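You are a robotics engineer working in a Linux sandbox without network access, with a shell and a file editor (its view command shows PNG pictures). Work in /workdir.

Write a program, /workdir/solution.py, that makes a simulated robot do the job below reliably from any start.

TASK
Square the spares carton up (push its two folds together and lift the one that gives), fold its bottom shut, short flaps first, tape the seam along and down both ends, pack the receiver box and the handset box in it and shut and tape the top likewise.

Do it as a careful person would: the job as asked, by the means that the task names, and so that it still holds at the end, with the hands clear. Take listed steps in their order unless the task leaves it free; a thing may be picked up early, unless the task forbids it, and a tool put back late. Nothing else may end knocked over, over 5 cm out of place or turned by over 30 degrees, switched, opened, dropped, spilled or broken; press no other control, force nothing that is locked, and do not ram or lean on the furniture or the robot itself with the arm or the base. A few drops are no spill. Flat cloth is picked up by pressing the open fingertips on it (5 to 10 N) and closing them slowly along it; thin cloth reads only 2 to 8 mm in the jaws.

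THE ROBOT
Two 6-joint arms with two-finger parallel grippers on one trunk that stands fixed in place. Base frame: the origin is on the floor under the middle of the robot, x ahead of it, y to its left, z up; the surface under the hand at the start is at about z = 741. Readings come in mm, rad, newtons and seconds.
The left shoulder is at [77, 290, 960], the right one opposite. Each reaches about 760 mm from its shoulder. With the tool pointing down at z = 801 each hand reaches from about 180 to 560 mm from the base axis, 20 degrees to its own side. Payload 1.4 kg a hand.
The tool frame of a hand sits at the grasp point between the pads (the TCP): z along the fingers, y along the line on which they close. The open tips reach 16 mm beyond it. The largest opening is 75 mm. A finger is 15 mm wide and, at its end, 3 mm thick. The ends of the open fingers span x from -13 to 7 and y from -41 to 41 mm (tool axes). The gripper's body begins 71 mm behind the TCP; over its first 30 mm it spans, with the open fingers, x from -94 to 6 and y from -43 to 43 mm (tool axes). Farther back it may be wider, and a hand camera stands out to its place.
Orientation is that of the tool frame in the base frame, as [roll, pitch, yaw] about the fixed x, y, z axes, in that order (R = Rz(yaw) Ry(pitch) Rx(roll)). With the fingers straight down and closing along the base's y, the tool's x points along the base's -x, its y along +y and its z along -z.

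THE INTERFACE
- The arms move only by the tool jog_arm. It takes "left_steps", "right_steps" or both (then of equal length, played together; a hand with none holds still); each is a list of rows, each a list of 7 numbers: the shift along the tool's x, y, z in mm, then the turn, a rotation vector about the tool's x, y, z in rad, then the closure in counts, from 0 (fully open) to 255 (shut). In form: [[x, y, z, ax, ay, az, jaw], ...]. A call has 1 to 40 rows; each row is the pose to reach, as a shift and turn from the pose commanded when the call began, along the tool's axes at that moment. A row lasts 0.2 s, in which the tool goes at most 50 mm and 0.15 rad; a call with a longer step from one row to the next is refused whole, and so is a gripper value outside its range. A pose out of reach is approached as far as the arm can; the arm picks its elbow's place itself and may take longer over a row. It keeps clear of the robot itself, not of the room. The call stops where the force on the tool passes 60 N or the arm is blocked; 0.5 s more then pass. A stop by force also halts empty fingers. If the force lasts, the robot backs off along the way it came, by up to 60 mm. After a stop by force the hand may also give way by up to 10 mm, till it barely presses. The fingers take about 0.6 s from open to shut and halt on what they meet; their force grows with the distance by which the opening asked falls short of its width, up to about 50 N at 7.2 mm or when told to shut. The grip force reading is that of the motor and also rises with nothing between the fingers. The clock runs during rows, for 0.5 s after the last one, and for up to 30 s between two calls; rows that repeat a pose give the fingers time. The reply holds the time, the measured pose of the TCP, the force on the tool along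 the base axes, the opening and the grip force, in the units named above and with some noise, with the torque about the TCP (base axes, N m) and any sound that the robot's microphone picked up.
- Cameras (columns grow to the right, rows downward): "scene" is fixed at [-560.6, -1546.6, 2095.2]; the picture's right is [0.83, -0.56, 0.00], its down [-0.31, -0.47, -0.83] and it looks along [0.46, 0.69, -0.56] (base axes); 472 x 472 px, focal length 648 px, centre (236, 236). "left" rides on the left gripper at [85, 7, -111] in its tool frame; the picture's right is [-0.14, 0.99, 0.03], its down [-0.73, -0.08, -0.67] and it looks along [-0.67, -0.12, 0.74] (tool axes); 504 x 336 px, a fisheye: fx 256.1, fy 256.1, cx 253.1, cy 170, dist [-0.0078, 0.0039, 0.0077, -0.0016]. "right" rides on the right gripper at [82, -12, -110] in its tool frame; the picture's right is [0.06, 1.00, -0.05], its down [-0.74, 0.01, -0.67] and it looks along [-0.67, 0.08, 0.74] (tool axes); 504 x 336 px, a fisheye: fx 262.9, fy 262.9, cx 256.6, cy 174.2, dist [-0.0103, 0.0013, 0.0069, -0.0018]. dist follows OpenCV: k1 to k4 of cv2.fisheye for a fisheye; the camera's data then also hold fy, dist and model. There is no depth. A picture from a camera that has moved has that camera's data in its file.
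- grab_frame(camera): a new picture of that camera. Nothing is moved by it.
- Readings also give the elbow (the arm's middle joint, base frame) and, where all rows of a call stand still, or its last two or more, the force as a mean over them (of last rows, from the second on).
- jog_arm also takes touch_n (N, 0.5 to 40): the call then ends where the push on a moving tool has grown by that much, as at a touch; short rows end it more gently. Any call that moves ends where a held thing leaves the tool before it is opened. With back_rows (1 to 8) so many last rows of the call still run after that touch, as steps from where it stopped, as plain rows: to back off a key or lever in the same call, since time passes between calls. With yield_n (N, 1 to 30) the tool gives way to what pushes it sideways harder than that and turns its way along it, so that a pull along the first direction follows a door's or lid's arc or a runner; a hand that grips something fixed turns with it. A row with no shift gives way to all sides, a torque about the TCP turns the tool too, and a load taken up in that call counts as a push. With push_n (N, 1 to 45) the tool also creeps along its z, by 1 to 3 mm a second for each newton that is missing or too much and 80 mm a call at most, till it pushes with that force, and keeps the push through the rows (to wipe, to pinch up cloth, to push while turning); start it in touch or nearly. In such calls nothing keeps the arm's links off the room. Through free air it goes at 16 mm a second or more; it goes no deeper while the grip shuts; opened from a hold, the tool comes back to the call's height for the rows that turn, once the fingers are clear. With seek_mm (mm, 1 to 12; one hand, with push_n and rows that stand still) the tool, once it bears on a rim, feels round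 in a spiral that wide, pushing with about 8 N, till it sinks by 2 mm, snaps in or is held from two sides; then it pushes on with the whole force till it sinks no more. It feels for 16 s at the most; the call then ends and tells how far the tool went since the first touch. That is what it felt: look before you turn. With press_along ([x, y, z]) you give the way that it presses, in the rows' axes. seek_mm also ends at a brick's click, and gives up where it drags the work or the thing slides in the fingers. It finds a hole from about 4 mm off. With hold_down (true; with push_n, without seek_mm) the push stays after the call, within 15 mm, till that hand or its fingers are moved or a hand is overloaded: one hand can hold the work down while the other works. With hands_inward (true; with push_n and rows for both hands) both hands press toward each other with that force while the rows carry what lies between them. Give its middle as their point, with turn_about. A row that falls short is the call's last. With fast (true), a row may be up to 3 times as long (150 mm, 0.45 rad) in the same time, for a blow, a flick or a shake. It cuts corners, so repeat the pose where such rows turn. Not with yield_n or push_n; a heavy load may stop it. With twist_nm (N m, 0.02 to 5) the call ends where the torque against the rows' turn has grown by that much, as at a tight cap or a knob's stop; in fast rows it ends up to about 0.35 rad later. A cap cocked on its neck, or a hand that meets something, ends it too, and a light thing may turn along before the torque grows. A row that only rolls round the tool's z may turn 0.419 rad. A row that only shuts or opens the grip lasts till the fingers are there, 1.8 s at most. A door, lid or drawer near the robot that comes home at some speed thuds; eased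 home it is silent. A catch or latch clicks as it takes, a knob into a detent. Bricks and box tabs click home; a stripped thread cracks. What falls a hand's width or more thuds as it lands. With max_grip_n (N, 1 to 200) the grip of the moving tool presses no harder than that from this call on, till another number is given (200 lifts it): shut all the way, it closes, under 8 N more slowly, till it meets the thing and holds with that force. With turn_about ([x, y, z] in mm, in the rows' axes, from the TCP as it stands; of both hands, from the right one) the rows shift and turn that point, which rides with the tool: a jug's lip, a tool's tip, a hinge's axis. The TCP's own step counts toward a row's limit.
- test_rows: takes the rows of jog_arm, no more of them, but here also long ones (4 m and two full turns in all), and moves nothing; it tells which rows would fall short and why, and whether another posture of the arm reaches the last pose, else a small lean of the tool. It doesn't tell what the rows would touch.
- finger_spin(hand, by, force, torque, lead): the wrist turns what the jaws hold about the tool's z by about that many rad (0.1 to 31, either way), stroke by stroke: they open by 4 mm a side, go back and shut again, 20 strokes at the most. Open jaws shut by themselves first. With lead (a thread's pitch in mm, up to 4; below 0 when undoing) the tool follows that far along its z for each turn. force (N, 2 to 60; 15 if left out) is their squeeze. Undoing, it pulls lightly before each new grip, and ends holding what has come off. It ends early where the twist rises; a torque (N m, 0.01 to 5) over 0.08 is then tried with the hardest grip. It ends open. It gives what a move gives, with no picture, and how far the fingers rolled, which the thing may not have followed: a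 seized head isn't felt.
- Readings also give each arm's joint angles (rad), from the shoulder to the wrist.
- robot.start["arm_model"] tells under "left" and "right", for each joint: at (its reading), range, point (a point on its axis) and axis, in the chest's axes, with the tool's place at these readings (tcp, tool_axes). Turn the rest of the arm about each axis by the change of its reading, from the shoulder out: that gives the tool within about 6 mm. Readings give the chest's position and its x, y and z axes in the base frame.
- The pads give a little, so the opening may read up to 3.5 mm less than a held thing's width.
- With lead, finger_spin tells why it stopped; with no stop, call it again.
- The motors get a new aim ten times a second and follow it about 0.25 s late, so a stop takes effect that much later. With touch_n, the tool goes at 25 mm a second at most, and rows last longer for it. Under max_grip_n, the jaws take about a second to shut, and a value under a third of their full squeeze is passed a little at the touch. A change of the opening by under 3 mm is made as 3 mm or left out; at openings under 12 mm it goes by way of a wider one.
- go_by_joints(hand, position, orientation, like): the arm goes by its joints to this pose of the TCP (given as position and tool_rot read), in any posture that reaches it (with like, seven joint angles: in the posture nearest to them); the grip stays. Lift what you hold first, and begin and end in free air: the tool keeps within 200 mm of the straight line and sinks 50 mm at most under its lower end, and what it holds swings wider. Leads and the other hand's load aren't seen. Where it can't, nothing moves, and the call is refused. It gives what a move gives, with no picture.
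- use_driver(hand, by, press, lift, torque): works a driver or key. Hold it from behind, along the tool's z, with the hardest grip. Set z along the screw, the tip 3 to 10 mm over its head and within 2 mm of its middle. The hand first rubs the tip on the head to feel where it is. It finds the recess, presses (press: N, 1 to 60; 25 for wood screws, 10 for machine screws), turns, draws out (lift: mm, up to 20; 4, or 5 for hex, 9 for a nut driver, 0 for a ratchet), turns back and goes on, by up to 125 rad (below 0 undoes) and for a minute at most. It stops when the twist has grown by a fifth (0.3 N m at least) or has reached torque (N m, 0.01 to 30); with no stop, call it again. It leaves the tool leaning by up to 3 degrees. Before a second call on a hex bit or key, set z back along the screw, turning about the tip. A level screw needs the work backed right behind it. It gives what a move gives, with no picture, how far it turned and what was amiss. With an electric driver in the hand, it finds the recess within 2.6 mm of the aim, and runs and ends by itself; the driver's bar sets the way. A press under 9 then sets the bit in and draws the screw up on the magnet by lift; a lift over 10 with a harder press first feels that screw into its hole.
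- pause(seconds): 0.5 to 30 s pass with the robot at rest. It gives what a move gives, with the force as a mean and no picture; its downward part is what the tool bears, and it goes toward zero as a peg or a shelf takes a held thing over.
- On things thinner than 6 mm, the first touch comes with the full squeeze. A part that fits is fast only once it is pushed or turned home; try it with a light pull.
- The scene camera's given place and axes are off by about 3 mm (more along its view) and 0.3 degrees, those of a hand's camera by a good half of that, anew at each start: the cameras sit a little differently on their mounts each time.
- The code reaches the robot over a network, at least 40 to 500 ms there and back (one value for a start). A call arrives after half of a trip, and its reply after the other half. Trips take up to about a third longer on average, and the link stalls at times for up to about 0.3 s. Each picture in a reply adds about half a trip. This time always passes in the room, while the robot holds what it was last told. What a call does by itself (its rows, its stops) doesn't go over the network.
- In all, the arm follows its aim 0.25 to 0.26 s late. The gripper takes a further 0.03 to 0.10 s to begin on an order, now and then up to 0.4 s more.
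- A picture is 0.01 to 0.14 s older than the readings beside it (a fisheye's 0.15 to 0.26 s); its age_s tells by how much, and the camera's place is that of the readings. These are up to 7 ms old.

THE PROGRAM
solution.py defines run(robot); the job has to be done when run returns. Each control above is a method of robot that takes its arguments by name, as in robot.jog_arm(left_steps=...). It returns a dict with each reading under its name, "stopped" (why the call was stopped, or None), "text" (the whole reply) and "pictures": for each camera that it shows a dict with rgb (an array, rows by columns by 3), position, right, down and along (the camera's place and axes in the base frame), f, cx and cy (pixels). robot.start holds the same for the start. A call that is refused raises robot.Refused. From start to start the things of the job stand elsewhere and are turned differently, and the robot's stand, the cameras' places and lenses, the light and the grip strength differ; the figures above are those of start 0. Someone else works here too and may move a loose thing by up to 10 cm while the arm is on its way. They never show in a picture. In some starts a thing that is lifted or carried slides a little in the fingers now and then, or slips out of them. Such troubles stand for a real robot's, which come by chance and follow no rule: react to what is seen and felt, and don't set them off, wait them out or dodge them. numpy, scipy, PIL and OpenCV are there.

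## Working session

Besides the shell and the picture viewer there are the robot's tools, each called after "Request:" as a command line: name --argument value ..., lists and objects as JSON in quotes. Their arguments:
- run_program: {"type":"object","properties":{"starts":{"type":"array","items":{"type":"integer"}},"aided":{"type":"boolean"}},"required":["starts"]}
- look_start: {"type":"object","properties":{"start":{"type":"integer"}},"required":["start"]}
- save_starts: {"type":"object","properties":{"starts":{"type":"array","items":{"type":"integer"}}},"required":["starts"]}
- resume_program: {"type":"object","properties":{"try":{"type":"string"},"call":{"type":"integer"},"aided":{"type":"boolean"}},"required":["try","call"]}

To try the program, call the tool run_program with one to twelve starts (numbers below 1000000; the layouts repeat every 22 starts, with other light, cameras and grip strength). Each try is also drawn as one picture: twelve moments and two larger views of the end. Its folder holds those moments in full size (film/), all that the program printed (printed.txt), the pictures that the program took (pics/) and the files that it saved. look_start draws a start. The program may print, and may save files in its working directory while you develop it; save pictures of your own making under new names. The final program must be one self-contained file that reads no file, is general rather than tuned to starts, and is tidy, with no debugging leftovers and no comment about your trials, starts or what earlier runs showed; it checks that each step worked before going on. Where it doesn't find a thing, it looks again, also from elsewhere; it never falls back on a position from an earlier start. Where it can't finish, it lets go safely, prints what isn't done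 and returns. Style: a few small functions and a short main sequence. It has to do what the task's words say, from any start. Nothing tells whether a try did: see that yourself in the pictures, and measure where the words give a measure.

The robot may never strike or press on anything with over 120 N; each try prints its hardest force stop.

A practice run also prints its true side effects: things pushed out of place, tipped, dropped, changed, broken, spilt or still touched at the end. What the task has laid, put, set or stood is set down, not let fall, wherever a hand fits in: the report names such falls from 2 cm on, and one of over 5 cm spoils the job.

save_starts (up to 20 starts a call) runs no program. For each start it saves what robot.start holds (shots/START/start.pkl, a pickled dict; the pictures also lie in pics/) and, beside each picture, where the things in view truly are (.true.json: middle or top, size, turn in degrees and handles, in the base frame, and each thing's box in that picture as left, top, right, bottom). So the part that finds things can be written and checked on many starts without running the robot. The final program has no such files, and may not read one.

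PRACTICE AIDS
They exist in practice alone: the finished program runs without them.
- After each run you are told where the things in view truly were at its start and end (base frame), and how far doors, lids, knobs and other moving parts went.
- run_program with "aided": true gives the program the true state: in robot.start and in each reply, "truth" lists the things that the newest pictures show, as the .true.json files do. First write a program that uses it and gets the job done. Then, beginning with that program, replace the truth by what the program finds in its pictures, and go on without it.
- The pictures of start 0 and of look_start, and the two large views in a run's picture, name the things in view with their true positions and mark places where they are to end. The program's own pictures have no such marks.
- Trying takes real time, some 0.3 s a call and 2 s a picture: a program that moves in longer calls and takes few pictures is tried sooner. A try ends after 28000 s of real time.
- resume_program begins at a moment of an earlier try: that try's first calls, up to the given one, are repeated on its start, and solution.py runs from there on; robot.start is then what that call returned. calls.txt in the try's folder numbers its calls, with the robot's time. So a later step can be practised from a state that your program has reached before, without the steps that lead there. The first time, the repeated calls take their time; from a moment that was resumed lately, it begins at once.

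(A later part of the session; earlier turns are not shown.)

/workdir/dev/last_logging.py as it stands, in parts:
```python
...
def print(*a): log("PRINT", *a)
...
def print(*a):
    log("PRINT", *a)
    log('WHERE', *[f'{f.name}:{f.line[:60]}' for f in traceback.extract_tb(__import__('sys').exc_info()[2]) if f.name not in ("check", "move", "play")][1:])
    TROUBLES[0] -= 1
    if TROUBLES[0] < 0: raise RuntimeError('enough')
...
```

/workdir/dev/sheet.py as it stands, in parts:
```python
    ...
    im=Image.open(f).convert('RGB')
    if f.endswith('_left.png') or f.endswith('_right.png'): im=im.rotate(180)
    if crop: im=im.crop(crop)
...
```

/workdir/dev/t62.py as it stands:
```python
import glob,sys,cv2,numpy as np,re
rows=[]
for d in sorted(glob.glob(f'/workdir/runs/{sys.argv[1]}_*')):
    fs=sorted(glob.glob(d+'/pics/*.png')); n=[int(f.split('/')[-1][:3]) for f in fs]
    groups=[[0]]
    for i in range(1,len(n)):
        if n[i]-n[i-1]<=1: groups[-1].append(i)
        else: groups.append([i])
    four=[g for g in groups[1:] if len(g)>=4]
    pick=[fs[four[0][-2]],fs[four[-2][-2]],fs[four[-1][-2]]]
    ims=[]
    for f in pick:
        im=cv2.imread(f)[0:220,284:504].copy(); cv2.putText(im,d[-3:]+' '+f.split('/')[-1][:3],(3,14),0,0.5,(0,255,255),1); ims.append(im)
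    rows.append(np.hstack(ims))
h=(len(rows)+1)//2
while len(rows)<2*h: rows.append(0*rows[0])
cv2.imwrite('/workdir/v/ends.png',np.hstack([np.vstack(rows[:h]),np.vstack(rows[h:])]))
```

View /workdir/v/far_end.png

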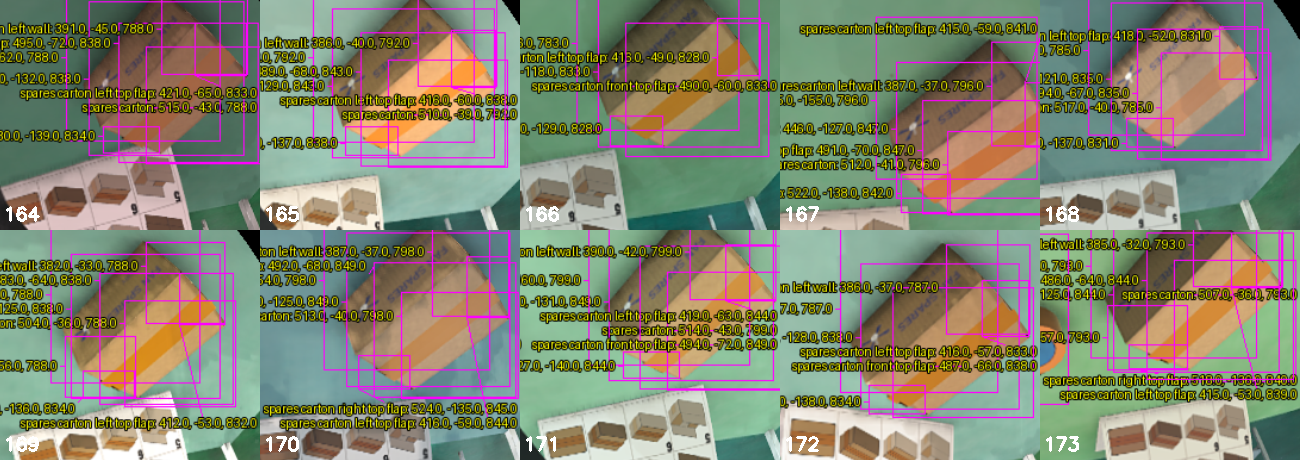

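View /workdir/v/missed.png

```text
The path /workdir/v/missed.png does not exist. Please provide a valid path.
```

```bash
cd /workdir && python3 - <<'E'
import glob,cv2,json,numpy as np
I=[]
for d in sorted(glob.glob('runs/115_*')):
    im=cv2.imread(sorted(glob.glob(d+'/film/*.png'))[-1]); print(im.shape,end=' ')
    h,w=im.shape[:2]; im=cv2.resize(im[int(.22*h):int(.78*h),int(.2*w):int(.76*w)],(380,380),interpolation=cv2.INTER_CUBIC); cv2.putText(im,d[-3:],(3,20),0,0.6,(255,255,255),2); I.append(im)
cv2.imwrite('v/far_end2.png',np.vstack([np.hstack(I[:5]),np.hstack(I[5:])]))
J=[]
for s,names in ((165,['327_left','392_left','397_left']),(168,['082_left','141_left','143_right'])):
    row=[]
    for n in names:
        im=cv2.imread(f'runs/115_start{s}/pics/{n}.png'); cv2.putText(im,f'{s} {n}',(3,16),0,0.6,(0,255,255),2); row.append(im)
    J.append(np.hstack(row))
cv2.imwrite('v/missed.png',np.vstack(J))
E
```

```text
(400, 640, 3) (400, 640, 3) (400, 640, 3) (400, 640, 3) (400, 640, 3) (400, 640, 3) (400, 640, 3) (400, 640, 3) (400, 640, 3) (400, 640, 3) 
```

View /workdir/v/far_end2.png

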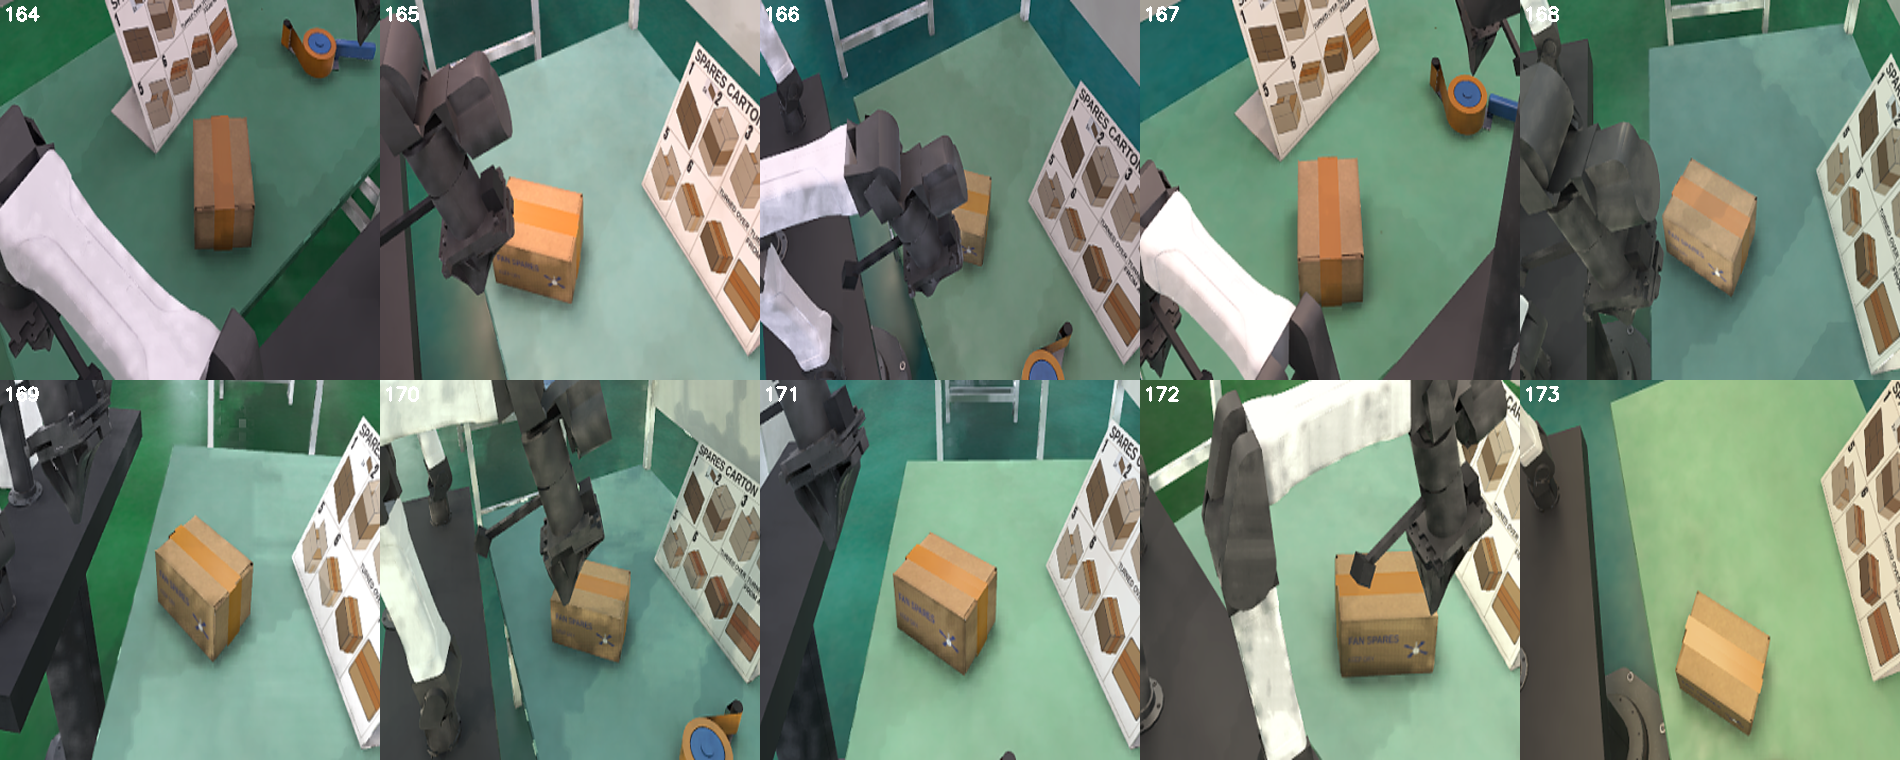

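View /workdir/v/missed.png

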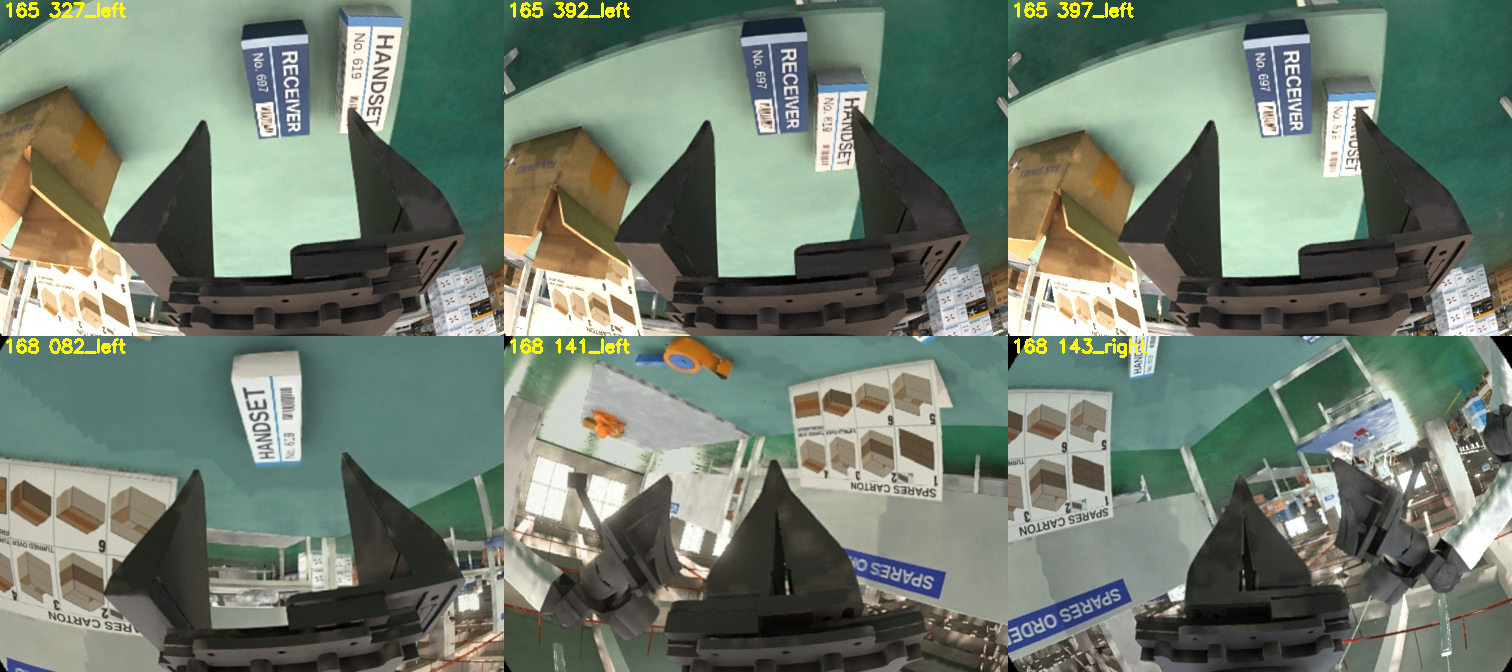

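Request:
run_program --starts '[174,175,176,177,178,179,180,181,182,183]' --aided false

```text
start 174: the simulator could not run this start; take another

start 175: the simulator could not run this start; take another

start 176: the simulator could not run this start; take another

start 177: the simulator could not run this start; take another

start 178: the simulator could not run this start; take another

start 179: the simulator could not run this start; take another

start 180: the simulator could not run this start; take another

start 181: the simulator could not run this start; take another

start 182: the simulator could not run this start; take another

start 183: the simulator could not run this start; take another
```

```bash
cd /workdir; uptime; free -m | head -2; df -h /workdir /tmp | tail -2; ls runs | tail -4; cmp solution.py dev/final_v4.py && echo same
```

```text
 21:25:12 up  2:12,  0 users,  load average: 0.91, 1.90, 2.22
               total        used        free      shared  buff/cache   available
Mem:            3983         371        3444          13         437        3612
/dev/vda        252G   11G   71G  13% /
/dev/vda        252G   11G   71G  13% /
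116_start180
116_start181
116_start182
116_start183
same
```

Request:
run_program --starts '[196,197,198,199,200,201,202,203,204,205]' --aided false

```text
start 196: the program ran to its end; ended at 1193 s after 446 calls; force stops 0; side effects: none; picture: runs/117_start196/film.png
truly, at the start (base frame, mm): spares carton middle [493.0, -108.0, 747.0], turned -78.0 degrees; receiver box middle [354.0, 100.0, 763.0], turned -170.0 degrees; spares carton inside top [449.0, -117.0, 819.0], turned -78.0 degrees; handset box middle [568.0, 137.0, 760.0], turned -28.0 degrees; spares carton back bottom flap middle [437.0, -263.0, 756.0], turned to 0.0 degrees (shut 90.0, open 0.0); spares carton front bottom flap middle [408.0, -126.0, 747.0], turned to 0.0 degrees (shut 90.0, open 0.0); spares carton left bottom flap middle [406.0, -95.0, 754.0], turned to 0.0 degrees (shut 90.0, open 0.0); spares carton back wall middle [521.0, -245.0, 756.0], turned to 178.0 degrees (shut 90.0, open 0.0); spares carton left wall middle [486.0, -79.0, 754.0], turned to 2.0 degrees (shut 90.0, open 0.0); spares carton back top flap middle [606.0, -227.0, 756.0], turned to 0.0 degrees (shut 90.0, open 0.0); spares carton front top flap middle [577.0, -90.0, 747.0], turned to 0.0 degrees (shut 90.0, open 0.0); spares carton left top flap middle [567.0, -62.0, 754.0], turned to 0.0 degrees (shut 90.0, open 0.0); blue tape gun middle [646.0, -397.0, 775.0], turned 20.0 degrees
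truly, at the end (base frame, mm): spares carton middle [506.0, -33.0, 798.0], turned -38.0 degrees; spares carton back top flap middle [444.0, -121.0, 849.0], turned to 90.3 degrees (shut 90.0, open 0.0); spares carton back wall middle [421.0, -149.0, 798.0], turned to 92.2 degrees (shut 90.0, open 0.0); spares carton right top flap middle [515.0, -133.0, 845.0], turned to 90.5 degrees (shut 90.0, open 0.0); spares carton left top flap middle [413.0, -50.0, 844.0], turned to 91.8 degrees (shut 90.0, open 0.0); spares carton front top flap middle [484.0, -61.0, 849.0], turned to 90.4 degrees (shut 90.0, open 0.0); spares carton right wall middle [544.0, -154.0, 798.0], turned to 87.8 degrees (shut 90.0, open 0.0); spares carton left wall middle [384.0, -29.0, 798.0], turned to 87.8 degrees (shut 90.0, open 0.0)
truly, parts that move: spares carton back bottom flap turns from 90 (shut) to 0 (open) degrees: 0 at the start, 0 to 90.4 on the way, 90 at the end; spares carton front bottom flap turns from 90 (shut) to 0 (open) degrees: 0 at the start, -0.5 to 90.4 on the way, 90 at the end; spares carton left bottom flap turns from 90 (shut) to 0 (open) degrees: 0 at the start, 0 to 151.4 on the way, 89.7 at the end; spares carton back wall turns from 90 (shut) to 0 (open) degrees: 178 at the start, 45 to 178 on the way, 92.2 at the end; spares carton left wall turns from 90 (shut) to 0 (open) degrees: 2 at the start, 2 to 135 on the way, 87.8 at the end; spares carton back top flap turns from 90 (shut) to 0 (open) degrees: 0 at the start, -11.3 to 90.4 on the way, 90.3 at the end; spares carton front top flap turns from 90 (shut) to 0 (open) degrees: 0 at the start, -9.2 to 90.4 on the way, 90.4 at the end; spares carton left top flap turns from 90 (shut) to 0 (open) degrees: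 0 at the start, -75 to 152.1 on the way, 91.8 at the end
The carton is packed and taped.

start 197: the program ran to its end; ended at 1411 s after 522 calls; force stops 0; side effects: none; picture: runs/117_start197/film.png
truly, at the start (base frame, mm): spares carton middle [469.0, -154.0, 746.0], turned -85.0 degrees; receiver box middle [401.0, 78.0, 762.0], turned -115.0 degrees; spares carton inside top [424.0, -158.0, 817.0], turned -85.0 degrees; handset box middle [555.0, 38.0, 759.0], turned 174.0 degrees; spares carton front bottom flap middle [383.0, -162.0, 746.0], turned to 0.0 degrees (shut 90.0, open 0.0); spares carton back bottom flap middle [395.0, -301.0, 754.0], turned to 0.0 degrees (shut 90.0, open 0.0); spares carton left bottom flap middle [384.0, -132.0, 752.0], turned to 0.0 degrees (shut 90.0, open 0.0); spares carton back wall middle [481.0, -294.0, 754.0], turned to 178.0 degrees (shut 90.0, open 0.0); spares carton left wall middle [466.0, -124.0, 752.0], turned to 2.0 degrees (shut 90.0, open 0.0); spares carton left top flap middle [548.0, -117.0, 752.0], turned to 0.0 degrees (shut 90.0, open 0.0); spares carton front top flap middle [555.0, -147.0, 746.0], turned to 0.0 degrees (shut 90.0, open 0.0); spares carton back top flap middle [567.0, -286.0, 754.0], turned to 0.0 degrees (shut 90.0, open 0.0); blue tape gun middle [459.0, -598.0, 773.0], turned 51.0 degrees
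truly, at the end (base frame, mm): spares carton middle [509.0, -40.0, 796.0], turned -34.0 degrees; spares carton back top flap middle [451.0, -131.0, 847.0], turned to 90.4 degrees (shut 90.0, open 0.0); spares carton back wall middle [431.0, -160.0, 796.0], turned to 91.3 degrees (shut 90.0, open 0.0); spares carton right top flap middle [524.0, -138.0, 842.0], turned to 91.2 degrees (shut 90.0, open 0.0); spares carton left top flap middle [416.0, -62.0, 842.0], turned to 92.0 degrees (shut 90.0, open 0.0); spares carton front top flap middle [489.0, -69.0, 847.0], turned to 90.4 degrees (shut 90.0, open 0.0); blue tape gun middle [458.0, -605.0, 773.0], turned 51.0 degrees; spares carton left wall middle [386.0, -43.0, 796.0], turned to 88.7 degrees (shut 90.0, open 0.0)
truly, parts that move: spares carton front bottom flap turns from 90 (shut) to 0 (open) degrees: 0 at the start, -0.3 to 90.7 on the way, 90 at the end; spares carton back bottom flap turns from 90 (shut) to 0 (open) degrees: 0 at the start, 0 to 90.6 on the way, 90 at the end; spares carton left bottom flap turns from 90 (shut) to 0 (open) degrees: 0 at the start, 0 to 155.3 on the way, 89.7 at the end; spares carton back wall turns from 90 (shut) to 0 (open) degrees: 178 at the start, 45 to 178 on the way, 91.3 at the end; spares carton left wall turns from 90 (shut) to 0 (open) degrees: 2 at the start, 2 to 135 on the way, 88.7 at the end; spares carton left top flap turns from 90 (shut) to 0 (open) degrees: 0 at the start, -80.3 to 152.4 on the way, 92 at the end; spares carton front top flap turns from 90 (shut) to 0 (open) degrees: 0 at the start, -8.5 to 90.4 on the way, 90.4 at the end; spares carton back top flap turns from 90 (shut) to 0 (open) degrees: 0 at the start, -12.3 to 90.5 on the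 way, 90.4 at the end
Trouble: the tape gun has slipped in the fingers.
The carton is packed and taped.

start 198: the program ran to its end; ended at 1572 s after 660 calls; force stops 0; side effects: none; picture: runs/117_start198/film.png
truly, at the start (base frame, mm): spares carton middle [463.0, -87.0, 743.0], turned -50.0 degrees; receiver box middle [378.0, 126.0, 759.0], turned 130.0 degrees; spares carton inside top [429.0, -115.0, 814.0], turned -50.0 degrees; handset box middle [335.0, 259.0, 756.0], turned -109.0 degrees; blue tape gun middle [470.0, -513.0, 770.0], turned 56.0 degrees; spares carton left top flap middle [507.0, -11.0, 749.0], turned to 0.0 degrees (shut 90.0, open 0.0); spares carton left wall middle [444.0, -64.0, 749.0], turned to 2.0 degrees (shut 90.0, open 0.0); spares carton front top flap middle [530.0, -32.0, 743.0], turned to 0.0 degrees (shut 90.0, open 0.0); spares carton left bottom flap middle [381.0, -117.0, 749.0], turned to 0.0 degrees (shut 90.0, open 0.0); spares carton right bottom flap middle [509.0, -270.0, 745.0], turned to -0.0 degrees (shut 90.0, open 0.0); spares carton back bottom flap middle [487.0, -250.0, 751.0], turned to 0.0 degrees (shut 90.0, open 0.0); spares carton front bottom flap middle [397.0, -142.0, 743.0], turned to 0.0 degrees (shut 90.0, open 0.0); spares carton back wall middle [553.0, -194.0, 751.0], turned to 178.0 degrees (shut 90.0, open 0.0)
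truly, at the end (base frame, mm): spares carton middle [511.0, -39.0, 793.0], turned -38.0 degrees; spares carton back top flap middle [449.0, -127.0, 844.0], turned to 90.3 degrees (shut 90.0, open 0.0); spares carton back wall middle [427.0, -155.0, 793.0], turned to 92.1 degrees (shut 90.0, open 0.0); blue tape gun middle [473.0, -511.0, 770.0], turned 57.0 degrees; spares carton right top flap middle [520.0, -139.0, 840.0], turned to 90.0 degrees (shut 90.0, open 0.0); spares carton left top flap middle [418.0, -55.0, 839.0], turned to 91.9 degrees (shut 90.0, open 0.0); spares carton front top flap middle [489.0, -67.0, 844.0], turned to 90.2 degrees (shut 90.0, open 0.0); spares carton right wall middle [549.0, -160.0, 793.0], turned to 87.9 degrees (shut 90.0, open 0.0); spares carton left wall middle [389.0, -34.0, 793.0], turned to 87.9 degrees (shut 90.0, open 0.0)
truly, parts that move: spares carton left top flap turns from 90 (shut) to 0 (open) degrees: 0 at the start, -68.3 to 152.3 on the way, 91.9 at the end; spares carton left wall turns from 90 (shut) to 0 (open) degrees: 2 at the start, 2 to 135 on the way, 87.9 at the end; spares carton front top flap turns from 90 (shut) to 0 (open) degrees: 0 at the start, -8.5 to 90.2 on the way, 90.2 at the end; spares carton left bottom flap turns from 90 (shut) to 0 (open) degrees: 0 at the start, 0 to 152.6 on the way, 89.7 at the end; spares carton right bottom flap turns from 90 (shut) to 0 (open) degrees: -0 at the start, -0.1 to 152.6 on the way, 89.7 at the end; spares carton back bottom flap turns from 90 (shut) to 0 (open) degrees: 0 at the start, 0 to 90.4 on the way, 90 at the end; spares carton front bottom flap turns from 90 (shut) to 0 (open) degrees: 0 at the start, -0.8 to 90.5 on the way, 90 at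 the end; spares carton back wall turns from 90 (shut) to 0 (open) degrees: 178 at the start, 45 to 178 on the way, 92.1 at the end
Trouble: the tape gun has slipped in the fingers.
Trouble: stopped in row 6 (left hand): the held thing left the tool; the commanded pose is now the measured one.
Trouble: the handset box is not in the fingers.
The carton is packed and taped.

start 199: the program ran to its end; ended at 1374 s after 451 calls; force stops 0; side effects: none; picture: runs/117_start199/film.png
truly, at the start (base frame, mm): receiver box middle [657.0, 108.0, 766.0], turned 4.0 degrees; spares carton inside top [499.0, -37.0, 822.0], turned -137.0 degrees; handset box middle [475.0, 170.0, 763.0], turned 89.0 degrees; spares carton right bottom flap middle [349.0, -125.0, 753.0], turned to -0.0 degrees (shut 90.0, open 0.0); spares carton back bottom flap middle [369.0, -102.0, 759.0], turned to 0.0 degrees (shut 90.0, open 0.0); spares carton right wall middle [405.0, -186.0, 753.0], turned to 2.0 degrees (shut 90.0, open 0.0); spares carton back wall middle [427.0, -165.0, 759.0], turned to 178.0 degrees (shut 90.0, open 0.0); spares carton right top flap middle [462.0, -246.0, 753.0], turned to -0.0 degrees (shut 90.0, open 0.0); spares carton back top flap middle [486.0, -228.0, 759.0], turned to 0.0 degrees (shut 90.0, open 0.0); spares carton front bottom flap middle [471.0, -6.0, 750.0], turned to 0.0 degrees (shut 90.0, open 0.0); spares carton left bottom flap middle [496.0, 11.0, 757.0], turned to 0.0 degrees (shut 90.0, open 0.0); spares carton left wall middle [552.0, -49.0, 757.0], turned to 2.0 degrees (shut 90.0, open 0.0); spares carton front top flap middle [589.0, -133.0, 750.0], turned to 0.0 degrees (shut 90.0, open 0.0); spares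 carton left top flap middle [608.0, -109.0, 757.0], turned to 0.0 degrees (shut 90.0, open 0.0)
truly, at the end (base frame, mm): spares carton middle [505.0, -33.0, 801.0], turned -37.0 degrees; spares carton back top flap middle [444.0, -122.0, 851.0], turned to 90.3 degrees (shut 90.0, open 0.0); spares carton back wall middle [422.0, -151.0, 801.0], turned to 92.5 degrees (shut 90.0, open 0.0); spares carton right top flap middle [515.0, -133.0, 847.0], turned to 90.4 degrees (shut 90.0, open 0.0); spares carton left top flap middle [412.0, -51.0, 846.0], turned to 91.9 degrees (shut 90.0, open 0.0); spares carton front top flap middle [483.0, -61.0, 851.0], turned to 90.4 degrees (shut 90.0, open 0.0); spares carton right wall middle [544.0, -154.0, 801.0], turned to 87.5 degrees (shut 90.0, open 0.0); spares carton left wall middle [382.0, -30.0, 801.0], turned to 87.5 degrees (shut 90.0, open 0.0)
truly, parts that move: spares carton right bottom flap turns from 90 (shut) to 0 (open) degrees: -0 at the start, -0 to 152.8 on the way, 89.7 at the end; spares carton back bottom flap turns from 90 (shut) to 0 (open) degrees: 0 at the start, 0 to 90.4 on the way, 90 at the end; spares carton right wall turns from 90 (shut) to 0 (open) degrees: 2 at the start, 2 to 135 on the way, 87.5 at the end; spares carton back wall turns from 90 (shut) to 0 (open) degrees: 178 at the start, 45 to 178 on the way, 92.5 at the end; spares carton right top flap turns from 90 (shut) to 0 (open) degrees: -0 at the start, -67 to 143.5 on the way, 90.4 at the end; spares carton back top flap turns from 90 (shut) to 0 (open) degrees: 0 at the start, -11.6 to 90.4 on the way, 90.3 at the end; spares carton front bottom flap turns from 90 (shut) to 0 (open) degrees: 0 at the start, -0.8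 to 90.4 on the way, 90 at the end; spares carton left bottom flap turns from 90 (shut) to 0 (open) degrees: 0 at the start, 0 to 150.5 on the way, 89.7 at the end
The carton is packed and taped.

start 200: the program ran to its end; ended at 1436 s after 509 calls; force stops 0; side effects: none; picture: runs/117_start200/film.png
truly, at the start (base frame, mm): receiver box middle [329.0, 79.0, 753.0], turned 125.0 degrees; spares carton inside top [493.0, -65.0, 808.0], turned 179.0 degrees; handset box middle [567.0, 162.0, 750.0], turned -49.0 degrees; spares carton back wall middle [353.0, -108.0, 745.0], turned to 178.0 degrees (shut 90.0, open 0.0); spares carton back top flap middle [352.0, -194.0, 745.0], turned to 0.0 degrees (shut 90.0, open 0.0); spares carton right top flap middle [322.0, -190.0, 739.0], turned to -0.0 degrees (shut 90.0, open 0.0); spares carton back bottom flap middle [354.0, -22.0, 745.0], turned to 0.0 degrees (shut 90.0, open 0.0); spares carton right bottom flap middle [324.0, -25.0, 739.0], turned to -0.0 degrees (shut 90.0, open 0.0); spares carton front top flap middle [492.0, -196.0, 737.0], turned to 0.0 degrees (shut 90.0, open 0.0); spares carton left top flap middle [522.0, -192.0, 743.0], turned to 0.0 degrees (shut 90.0, open 0.0); spares carton left wall middle [523.0, -110.0, 743.0], turned to 2.0 degrees (shut 90.0, open 0.0); spares carton front bottom flap middle [494.0, -23.0, 737.0], turned to 0.0 degrees (shut 90.0, open 0.0); spares carton left bottom flap middle [524.0, -27.0, 743.0], turned to 0.0 degrees (shut 90.0, open 0.0); blue tape gun middle [491.0, -517.0, 764.0], turned 31.0 degrees
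truly, at the end (base frame, mm): spares carton middle [507.0, -33.0, 787.0], turned -37.0 degrees; spares carton back top flap middle [444.0, -121.0, 838.0], turned to 90.3 degrees (shut 90.0, open 0.0); spares carton back wall middle [423.0, -149.0, 787.0], turned to 91.4 degrees (shut 90.0, open 0.0); blue tape gun middle [493.0, -519.0, 764.0], turned 30.0 degrees; spares carton right top flap middle [517.0, -132.0, 834.0], turned to 90.4 degrees (shut 90.0, open 0.0); spares carton left top flap middle [413.0, -50.0, 833.0], turned to 90.9 degrees (shut 90.0, open 0.0); spares carton front top flap middle [486.0, -61.0, 838.0], turned to 90.4 degrees (shut 90.0, open 0.0); spares carton right wall middle [546.0, -153.0, 787.0], turned to 88.6 degrees (shut 90.0, open 0.0)
truly, parts that move: spares carton back wall turns from 90 (shut) to 0 (open) degrees: 178 at the start, 45 to 178 on the way, 91.4 at the end; spares carton back top flap turns from 90 (shut) to 0 (open) degrees: 0 at the start, -12.1 to 90.4 on the way, 90.3 at the end; spares carton right top flap turns from 90 (shut) to 0 (open) degrees: -0 at the start, -75.9 to 140.9 on the way, 90.4 at the end; spares carton back bottom flap turns from 90 (shut) to 0 (open) degrees: 0 at the start, 0 to 90.5 on the way, 90 at the end; spares carton right bottom flap turns from 90 (shut) to 0 (open) degrees: -0 at the start, -0.1 to 153.7 on the way, 89.7 at the end; spares carton front top flap turns from 90 (shut) to 0 (open) degrees: 0 at the start, -8.4 to 90.4 on the way, 90.4 at the end; spares carton left top flap turns from 90 (shut) to 0 (open) degrees: 0 at the start, -77 to 150.6 on the way, 90.9 at the end; spares carton left wall turns from 90 (shut) to 0 (open) degrees: 2 at the start, 2 to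 135 on the way, 88.6 at the end
Trouble: the handset box is not in the fingers.
The carton is packed and taped.

start 201: the program ran to its end; ended at 1252 s after 464 calls; force stops 0; side effects: none; picture: runs/117_start201/film.png
truly, at the start (base frame, mm): spares carton middle [496.0, -247.0, 746.0], turned -101.0 degrees; receiver box middle [484.0, -4.0, 762.0], turned -72.0 degrees; spares carton inside top [452.0, -239.0, 818.0], turned -101.0 degrees; handset box middle [613.0, 4.0, 759.0], turned 144.0 degrees; spares carton front bottom flap middle [411.0, -231.0, 746.0], turned to 0.0 degrees (shut 90.0, open 0.0); spares carton left bottom flap middle [421.0, -202.0, 752.0], turned to 0.0 degrees (shut 90.0, open 0.0); spares carton back bottom flap middle [385.0, -368.0, 755.0], turned to 0.0 degrees (shut 90.0, open 0.0); spares carton right bottom flap middle [383.0, -399.0, 748.0], turned to -0.0 degrees (shut 90.0, open 0.0); spares carton left wall middle [502.0, -217.0, 752.0], turned to 2.0 degrees (shut 90.0, open 0.0); spares carton back wall middle [470.0, -384.0, 755.0], turned to 178.0 degrees (shut 90.0, open 0.0); spares carton left top flap middle [583.0, -233.0, 752.0], turned to 0.0 degrees (shut 90.0, open 0.0); spares carton front top flap middle [581.0, -263.0, 746.0], turned to 0.0 degrees (shut 90.0, open 0.0); spares carton back top flap middle [555.0, -401.0, 755.0], turned to 0.0 degrees (shut 90.0, open 0.0)
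truly, at the end (base frame, mm): spares carton middle [506.0, -30.0, 797.0], turned -34.0 degrees; spares carton back top flap middle [449.0, -122.0, 847.0], turned to 90.4 degrees (shut 90.0, open 0.0); spares carton back wall middle [429.0, -152.0, 797.0], turned to 92.2 degrees (shut 90.0, open 0.0); spares carton left top flap middle [413.0, -53.0, 839.0], turned to 96.7 degrees (shut 90.0, open 0.0); spares carton front top flap middle [486.0, -60.0, 847.0], turned to 90.6 degrees (shut 90.0, open 0.0); spares carton left wall middle [383.0, -34.0, 797.0], turned to 87.8 degrees (shut 90.0, open 0.0)
truly, parts that move: spares carton front bottom flap turns from 90 (shut) to 0 (open) degrees: 0 at the start, -1 to 90.5 on the way, 90 at the end; spares carton left bottom flap turns from 90 (shut) to 0 (open) degrees: 0 at the start, 0 to 159.9 on the way, 89.7 at the end; spares carton back bottom flap turns from 90 (shut) to 0 (open) degrees: 0 at the start, 0 to 90.5 on the way, 90 at the end; spares carton right bottom flap turns from 90 (shut) to 0 (open) degrees: -0 at the start, -0 to 157.8 on the way, 89.7 at the end; spares carton left wall turns from 90 (shut) to 0 (open) degrees: 2 at the start, 2 to 135 on the way, 87.8 at the end; spares carton back wall turns from 90 (shut) to 0 (open) degrees: 178 at the start, 45 to 178 on the way, 92.2 at the end; spares carton left top flap turns from 90 (shut) to 0 (open) degrees: 0 at the start, -70 to 159.9 on the way, 96.7 at the end; spares carton front top flap turns from 90 (shut) to 0 (open) degrees: 0 at the start, -10.8 to 90.6 on the way, 90.6 at the end
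The carton is packed and taped.

start 202: the program ran to its end; ended at 1148 s after 441 calls; force stops 0; side effects: none; picture: runs/117_start202/film.png
truly, at the start (base frame, mm): spares carton middle [360.0, -103.0, 738.0], turned -82.0 degrees; receiver box middle [351.0, 235.0, 753.0], turned -173.0 degrees; spares carton inside top [316.0, -109.0, 809.0], turned -82.0 degrees; handset box middle [502.0, 103.0, 750.0], turned 174.0 degrees; spares carton left bottom flap middle [274.0, -85.0, 744.0], turned to 0.0 degrees (shut 90.0, open 0.0); spares carton front bottom flap middle [275.0, -115.0, 738.0], turned to 0.0 degrees (shut 90.0, open 0.0); spares carton left wall middle [356.0, -73.0, 744.0], turned to 2.0 degrees (shut 90.0, open 0.0); spares carton back bottom flap middle [295.0, -254.0, 747.0], turned to 0.0 degrees (shut 90.0, open 0.0); spares carton back wall middle [381.0, -241.0, 747.0], turned to 178.0 degrees (shut 90.0, open 0.0); spares carton left top flap middle [437.0, -61.0, 744.0], turned to 0.0 degrees (shut 90.0, open 0.0); spares carton front top flap middle [445.0, -90.0, 738.0], turned to 0.0 degrees (shut 90.0, open 0.0); spares carton right wall middle [385.0, -271.0, 740.0], turned to 2.0 degrees (shut 90.0, open 0.0); spares carton back top flap middle [466.0, -228.0, 747.0], turned to 0.0 degrees (shut 90.0, open 0.0)
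truly, at the end (base frame, mm): spares carton middle [508.0, -32.0, 788.0], turned -36.0 degrees; spares carton back top flap middle [448.0, -122.0, 839.0], turned to 90.3 degrees (shut 90.0, open 0.0); spares carton back wall middle [427.0, -151.0, 788.0], turned to 92.4 degrees (shut 90.0, open 0.0); spares carton right top flap middle [520.0, -132.0, 835.0], turned to 90.0 degrees (shut 90.0, open 0.0); spares carton left top flap middle [415.0, -51.0, 835.0], turned to 90.3 degrees (shut 90.0, open 0.0); spares carton front top flap middle [486.0, -61.0, 839.0], turned to 90.3 degrees (shut 90.0, open 0.0); blue tape gun middle [543.0, -497.0, 765.0], turned 18.0 degrees; spares carton right wall middle [549.0, -152.0, 788.0], turned to 87.6 degrees (shut 90.0, open 0.0); spares carton left wall middle [385.0, -31.0, 788.0], turned to 87.6 degrees (shut 90.0, open 0.0)
truly, parts that move: spares carton left bottom flap turns from 90 (shut) to 0 (open) degrees: 0 at the start, 0 to 145.8 on the way, 89.7 at the end; spares carton front bottom flap turns from 90 (shut) to 0 (open) degrees: 0 at the start, -0.8 to 90.4 on the way, 90 at the end; spares carton left wall turns from 90 (shut) to 0 (open) degrees: 2 at the start, 2 to 135 on the way, 87.6 at the end; spares carton back bottom flap turns from 90 (shut) to 0 (open) degrees: 0 at the start, 0 to 90.4 on the way, 90 at the end; spares carton back wall turns from 90 (shut) to 0 (open) degrees: 178 at the start, 45 to 178 on the way, 92.4 at the end; spares carton left top flap turns from 90 (shut) to 0 (open) degrees: 0 at the start, -69 to 149.6 on the way, 90.3 at the end; spares carton front top flap turns from 90 (shut) to 0 (open) degrees: 0 at the start, -10.5 to 90.3 on the way, 90.3 at the end; spares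 carton right wall turns from 90 (shut) to 0 (open) degrees: 2 at the start, 2 to 135 on the way, 87.6 at the end
The carton is packed and taped.

start 203: the program ran to its end; ended at 1262 s after 464 calls; force stops 0; side effects: none; picture: runs/117_start203/film.png
truly, at the start (base frame, mm): spares carton middle [544.0, -252.0, 740.0], turned -98.0 degrees; receiver box middle [484.0, -12.0, 757.0], turned 19.0 degrees; spares carton inside top [500.0, -245.0, 811.0], turned -98.0 degrees; handset box middle [663.0, 89.0, 754.0], turned -134.0 degrees; spares carton back bottom flap middle [439.0, -378.0, 749.0], turned to 0.0 degrees (shut 90.0, open 0.0); spares carton front bottom flap middle [459.0, -240.0, 740.0], turned to 0.0 degrees (shut 90.0, open 0.0); spares carton right bottom flap middle [439.0, -408.0, 742.0], turned to -0.0 degrees (shut 90.0, open 0.0); spares carton left bottom flap middle [467.0, -210.0, 746.0], turned to 0.0 degrees (shut 90.0, open 0.0); spares carton back wall middle [524.0, -390.0, 749.0], turned to 178.0 degrees (shut 90.0, open 0.0); spares carton right wall middle [520.0, -420.0, 742.0], turned to 2.0 degrees (shut 90.0, open 0.0); spares carton left wall middle [548.0, -222.0, 746.0], turned to 2.0 degrees (shut 90.0, open 0.0); spares carton back top flap middle [610.0, -402.0, 749.0], turned to 0.0 degrees (shut 90.0, open 0.0); spares carton right top flap middle [602.0, -432.0, 742.0], turned to -0.0 degrees (shut 90.0, open 0.0); spares carton front top flap middle [630.0, -264.0, 740.0], turned to 0.0 degrees (shut 90.0, open 0.0); spares carton left top flap middle [630.0, -234.0, 746.0], turned to 0.0 degrees (shut 90.0, open 0.0)
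truly, at the end (base frame, mm): spares carton middle [508.0, -38.0, 790.0], turned -36.0 degrees; spares carton back top flap middle [446.0, -127.0, 841.0], turned to 90.3 degrees (shut 90.0, open 0.0); spares carton back wall middle [424.0, -155.0, 790.0], turned to 91.2 degrees (shut 90.0, open 0.0); spares carton right top flap middle [519.0, -137.0, 837.0], turned to 90.0 degrees (shut 90.0, open 0.0); spares carton left top flap middle [413.0, -57.0, 837.0], turned to 90.1 degrees (shut 90.0, open 0.0); spares carton front top flap middle [486.0, -67.0, 841.0], turned to 90.3 degrees (shut 90.0, open 0.0); spares carton right wall middle [548.0, -157.0, 790.0], turned to 88.8 degrees (shut 90.0, open 0.0); spares carton left wall middle [384.0, -36.0, 790.0], turned to 88.8 degrees (shut 90.0, open 0.0)
truly, parts that move: spares carton back bottom flap turns from 90 (shut) to 0 (open) degrees: 0 at the start, 0 to 90.4 on the way, 90 at the end; spares carton front bottom flap turns from 90 (shut) to 0 (open) degrees: 0 at the start, -0.6 to 90.4 on the way, 90 at the end; spares carton right bottom flap turns from 90 (shut) to 0 (open) degrees: -0 at the start, -0 to 153.8 on the way, 89.7 at the end; spares carton left bottom flap turns from 90 (shut) to 0 (open) degrees: 0 at the start, 0 to 152 on the way, 89.7 at the end; spares carton back wall turns from 90 (shut) to 0 (open) degrees: 178 at the start, 45 to 178 on the way, 91.2 at the end; spares carton right wall turns from 90 (shut) to 0 (open) degrees: 2 at the start, 2 to 135 on the way, 88.8 at the end; spares carton left wall turns from 90 (shut) to 0 (open) degrees: 2 at the start, 2 to 135 on the way, 88.8 at the end; spares carton back top flap turns from 90 (shut) to 0 (open) degrees: 0 at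 the start, -11.9 to 90.4 on the way, 90.3 at the end
The carton is packed and taped.

start 204: the program ran to its end; ended at 1281 s after 487 calls; force stops 0; side effects: none; picture: runs/117_start204/film.png
truly, at the start (base frame, mm): spares carton middle [492.0, -257.0, 735.0], turned -92.0 degrees; receiver box middle [612.0, -33.0, 752.0], turned 74.0 degrees; spares carton inside top [448.0, -255.0, 807.0], turned -92.0 degrees; handset box middle [620.0, 138.0, 749.0], turned 0.0 degrees; spares carton left bottom flap middle [411.0, -223.0, 741.0], turned to 0.0 degrees (shut 90.0, open 0.0); spares carton front bottom flap middle [406.0, -253.0, 735.0], turned to 0.0 degrees (shut 90.0, open 0.0); spares carton back bottom flap middle [400.0, -393.0, 744.0], turned to 0.0 degrees (shut 90.0, open 0.0); spares carton left wall middle [493.0, -226.0, 741.0], turned to 2.0 degrees (shut 90.0, open 0.0); spares carton right bottom flap middle [403.0, -423.0, 737.0], turned to -0.0 degrees (shut 90.0, open 0.0); spares carton back wall middle [486.0, -396.0, 744.0], turned to 178.0 degrees (shut 90.0, open 0.0); spares carton left top flap middle [576.0, -230.0, 741.0], turned to 0.0 degrees (shut 90.0, open 0.0); spares carton right wall middle [485.0, -427.0, 737.0], turned to 2.0 degrees (shut 90.0, open 0.0); spares carton front top flap middle [578.0, -260.0, 735.0], turned to 0.0 degrees (shut 90.0, open 0.0); spares carton back top flap middle [573.0, -400.0, 744.0], turned to 0.0 degrees (shut 90.0, open 0.0); spares carton right top flap middle [567.0, -430.0, 737.0], turned to -0.0 degrees (shut 90.0, open 0.0)
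truly, at the end (base frame, mm): spares carton middle [510.0, -34.0, 786.0], turned -35.0 degrees; spares carton back top flap middle [452.0, -125.0, 836.0], turned to 90.3 degrees (shut 90.0, open 0.0); spares carton back wall middle [431.0, -155.0, 786.0], turned to 91.6 degrees (shut 90.0, open 0.0); spares carton right top flap middle [525.0, -133.0, 832.0], turned to 90.0 degrees (shut 90.0, open 0.0); spares carton left top flap middle [417.0, -56.0, 832.0], turned to 90.0 degrees (shut 90.0, open 0.0); spares carton front top flap middle [490.0, -64.0, 836.0], turned to 90.3 degrees (shut 90.0, open 0.0); spares carton right wall middle [554.0, -152.0, 786.0], turned to 88.4 degrees (shut 90.0, open 0.0); spares carton left wall middle [387.0, -37.0, 786.0], turned to 88.4 degrees (shut 90.0, open 0.0)
truly, parts that move: spares carton left bottom flap turns from 90 (shut) to 0 (open) degrees: 0 at the start, 0 to 151.5 on the way, 89.7 at the end; spares carton front bottom flap turns from 90 (shut) to 0 (open) degrees: 0 at the start, -1.3 to 90.4 on the way, 90 at the end; spares carton back bottom flap turns from 90 (shut) to 0 (open) degrees: 0 at the start, 0 to 90.6 on the way, 90 at the end; spares carton left wall turns from 90 (shut) to 0 (open) degrees: 2 at the start, 2 to 135 on the way, 88.4 at the end; spares carton right bottom flap turns from 90 (shut) to 0 (open) degrees: -0 at the start, -0 to 165.9 on the way, 89.7 at the end; spares carton back wall turns from 90 (shut) to 0 (open) degrees: 178 at the start, 45 to 178 on the way, 91.6 at the end; spares carton left top flap turns from 90 (shut) to 0 (open) degrees: 0 at the start, -68.1 to 142.3 on the way, 90 at the end; spares carton right wall turns from 90 (shut) to 0 (open) degrees: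 2 at the start, 2 to 135 on the way, 88.4 at the end
The carton is packed and taped.

start 205: the program ran to its end; ended at 1465 s after 499 calls; force stops 0; side effects: none; picture: runs/117_start205/film.png
truly, at the start (base frame, mm): spares carton middle [390.0, -77.0, 741.0], turned -94.0 degrees; receiver box middle [427.0, 192.0, 757.0], turned -82.0 degrees; spares carton inside top [346.0, -74.0, 813.0], turned -94.0 degrees; handset box middle [577.0, 160.0, 754.0], turned -27.0 degrees; spares carton front bottom flap middle [304.0, -71.0, 741.0], turned to 0.0 degrees (shut 90.0, open 0.0); spares carton back bottom flap middle [294.0, -210.0, 750.0], turned to 0.0 degrees (shut 90.0, open 0.0); spares carton left bottom flap middle [310.0, -41.0, 747.0], turned to 0.0 degrees (shut 90.0, open 0.0); spares carton back wall middle [380.0, -216.0, 750.0], turned to 178.0 degrees (shut 90.0, open 0.0); spares carton left wall middle [392.0, -47.0, 747.0], turned to 2.0 degrees (shut 90.0, open 0.0); spares carton left top flap middle [475.0, -53.0, 747.0], turned to 0.0 degrees (shut 90.0, open 0.0); spares carton front top flap middle [476.0, -83.0, 741.0], turned to 0.0 degrees (shut 90.0, open 0.0); spares carton back top flap middle [466.0, -222.0, 750.0], turned to 0.0 degrees (shut 90.0, open 0.0)
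truly, at the end (base frame, mm): spares carton middle [510.0, -37.0, 792.0], turned -37.0 degrees; spares carton back top flap middle [449.0, -126.0, 842.0], turned to 90.3 degrees (shut 90.0, open 0.0); spares carton back wall middle [427.0, -155.0, 792.0], turned to 92.0 degrees (shut 90.0, open 0.0); spares carton right top flap middle [521.0, -136.0, 838.0], turned to 90.6 degrees (shut 90.0, open 0.0); spares carton left top flap middle [416.0, -55.0, 837.0], turned to 91.9 degrees (shut 90.0, open 0.0); spares carton front top flap middle [489.0, -66.0, 842.0], turned to 90.4 degrees (shut 90.0, open 0.0); spares carton right wall middle [550.0, -157.0, 792.0], turned to 88.0 degrees (shut 90.0, open 0.0); spares carton left wall middle [387.0, -35.0, 792.0], turned to 88.0 degrees (shut 90.0, open 0.0)
truly, parts that move: spares carton front bottom flap turns from 90 (shut) to 0 (open) degrees: 0 at the start, -0.7 to 90.4 on the way, 90 at the end; spares carton back bottom flap turns from 90 (shut) to 0 (open) degrees: 0 at the start, 0 to 90.4 on the way, 90 at the end; spares carton left bottom flap turns from 90 (shut) to 0 (open) degrees: 0 at the start, -0.1 to 146.1 on the way, 89.7 at the end; spares carton back wall turns from 90 (shut) to 0 (open) degrees: 178 at the start, 45 to 178 on the way, 92 at the end; spares carton left wall turns from 90 (shut) to 0 (open) degrees: 2 at the start, 2 to 135 on the way, 88 at the end; spares carton left top flap turns from 90 (shut) to 0 (open) degrees: 0 at the start, -76.6 to 152 on the way, 91.9 at the end; spares carton front top flap turns from 90 (shut) to 0 (open) degrees: 0 at the start, -9.7 to 90.4 on the way, 90.4 at the end; spares carton back top flap turns from 90 (shut) to 0 (open) degrees: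 0 at the start, -12.1 to 90.4 on the way, 90.3 at the end
Trouble: the receiver box is not in the fingers.
The carton is packed and taped.
```

```bash
cd /workdir; python3 dev/t62.py 117; ls runs/116_start174 runs/116_start183; tail -n2 runs/116_*/calls.txt runs/116_*/printed.txt 2>/dev/null | head -50; for s in 198 200 205; do ls runs/117_start$s/pics | grep png | sed 's/_left.png/L/;s/_right.png/R/' | sed -n '36,260p' | tr '\n' ' ' | sed -E 's/([0-9]+)L [0-9]+R/·/g'; echo; done
```

```text
runs/116_start174:
pics
printed.txt
solution.py

runs/116_start183:
pics
printed.txt
solution.py
==> runs/116_start174/printed.txt <==

==> runs/116_start175/printed.txt <==
Trouble: the handset box is not where it was.

==> runs/116_start176/printed.txt <==

==> runs/116_start177/printed.txt <==
Trouble: the handset box is not where it was.

==> runs/116_start178/printed.txt <==

==> runs/116_start179/printed.txt <==

==> runs/116_start180/printed.txt <==

==> runs/116_start181/printed.txt <==
Trouble: the long flap sticks.
Trouble: the long flap sticks.

==> runs/116_start182/printed.txt <==

==> runs/116_start183/printed.txt <==
064L 076L 080L 091L · · 107R 117R · · · · · · · · · · · 231R 235R · · · · · · · · · · · · · · · · · · · 312R 316R · · · · · · · · · · · · · · 409L · · · · · · · · · · · · · · · · · · 481L 486L · · · · · 516L · · · · · · · · · · · · · · · · · · · · · · · · · · · 665R 669R · · · 707R 717R 
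067L 078L 082L 094L · · · 115R 125R · · · · · · · · · · · 238R 243R · · · · · · · · · · · · · · · · · · · 362L · · · · · · · · · · · · · · · · · · · · · · · · · · · 512R 516R · · · 555R 564R 
070L · · · · · · · · · · · · · · · · 139L 149L 153L 163L · · 176R 186R · · · · · · · · · · · 297R 301R · · · · · · · · · · · · · · · · · · · · · · · · · · · · 504R 508R · · · 547R 556R 
```

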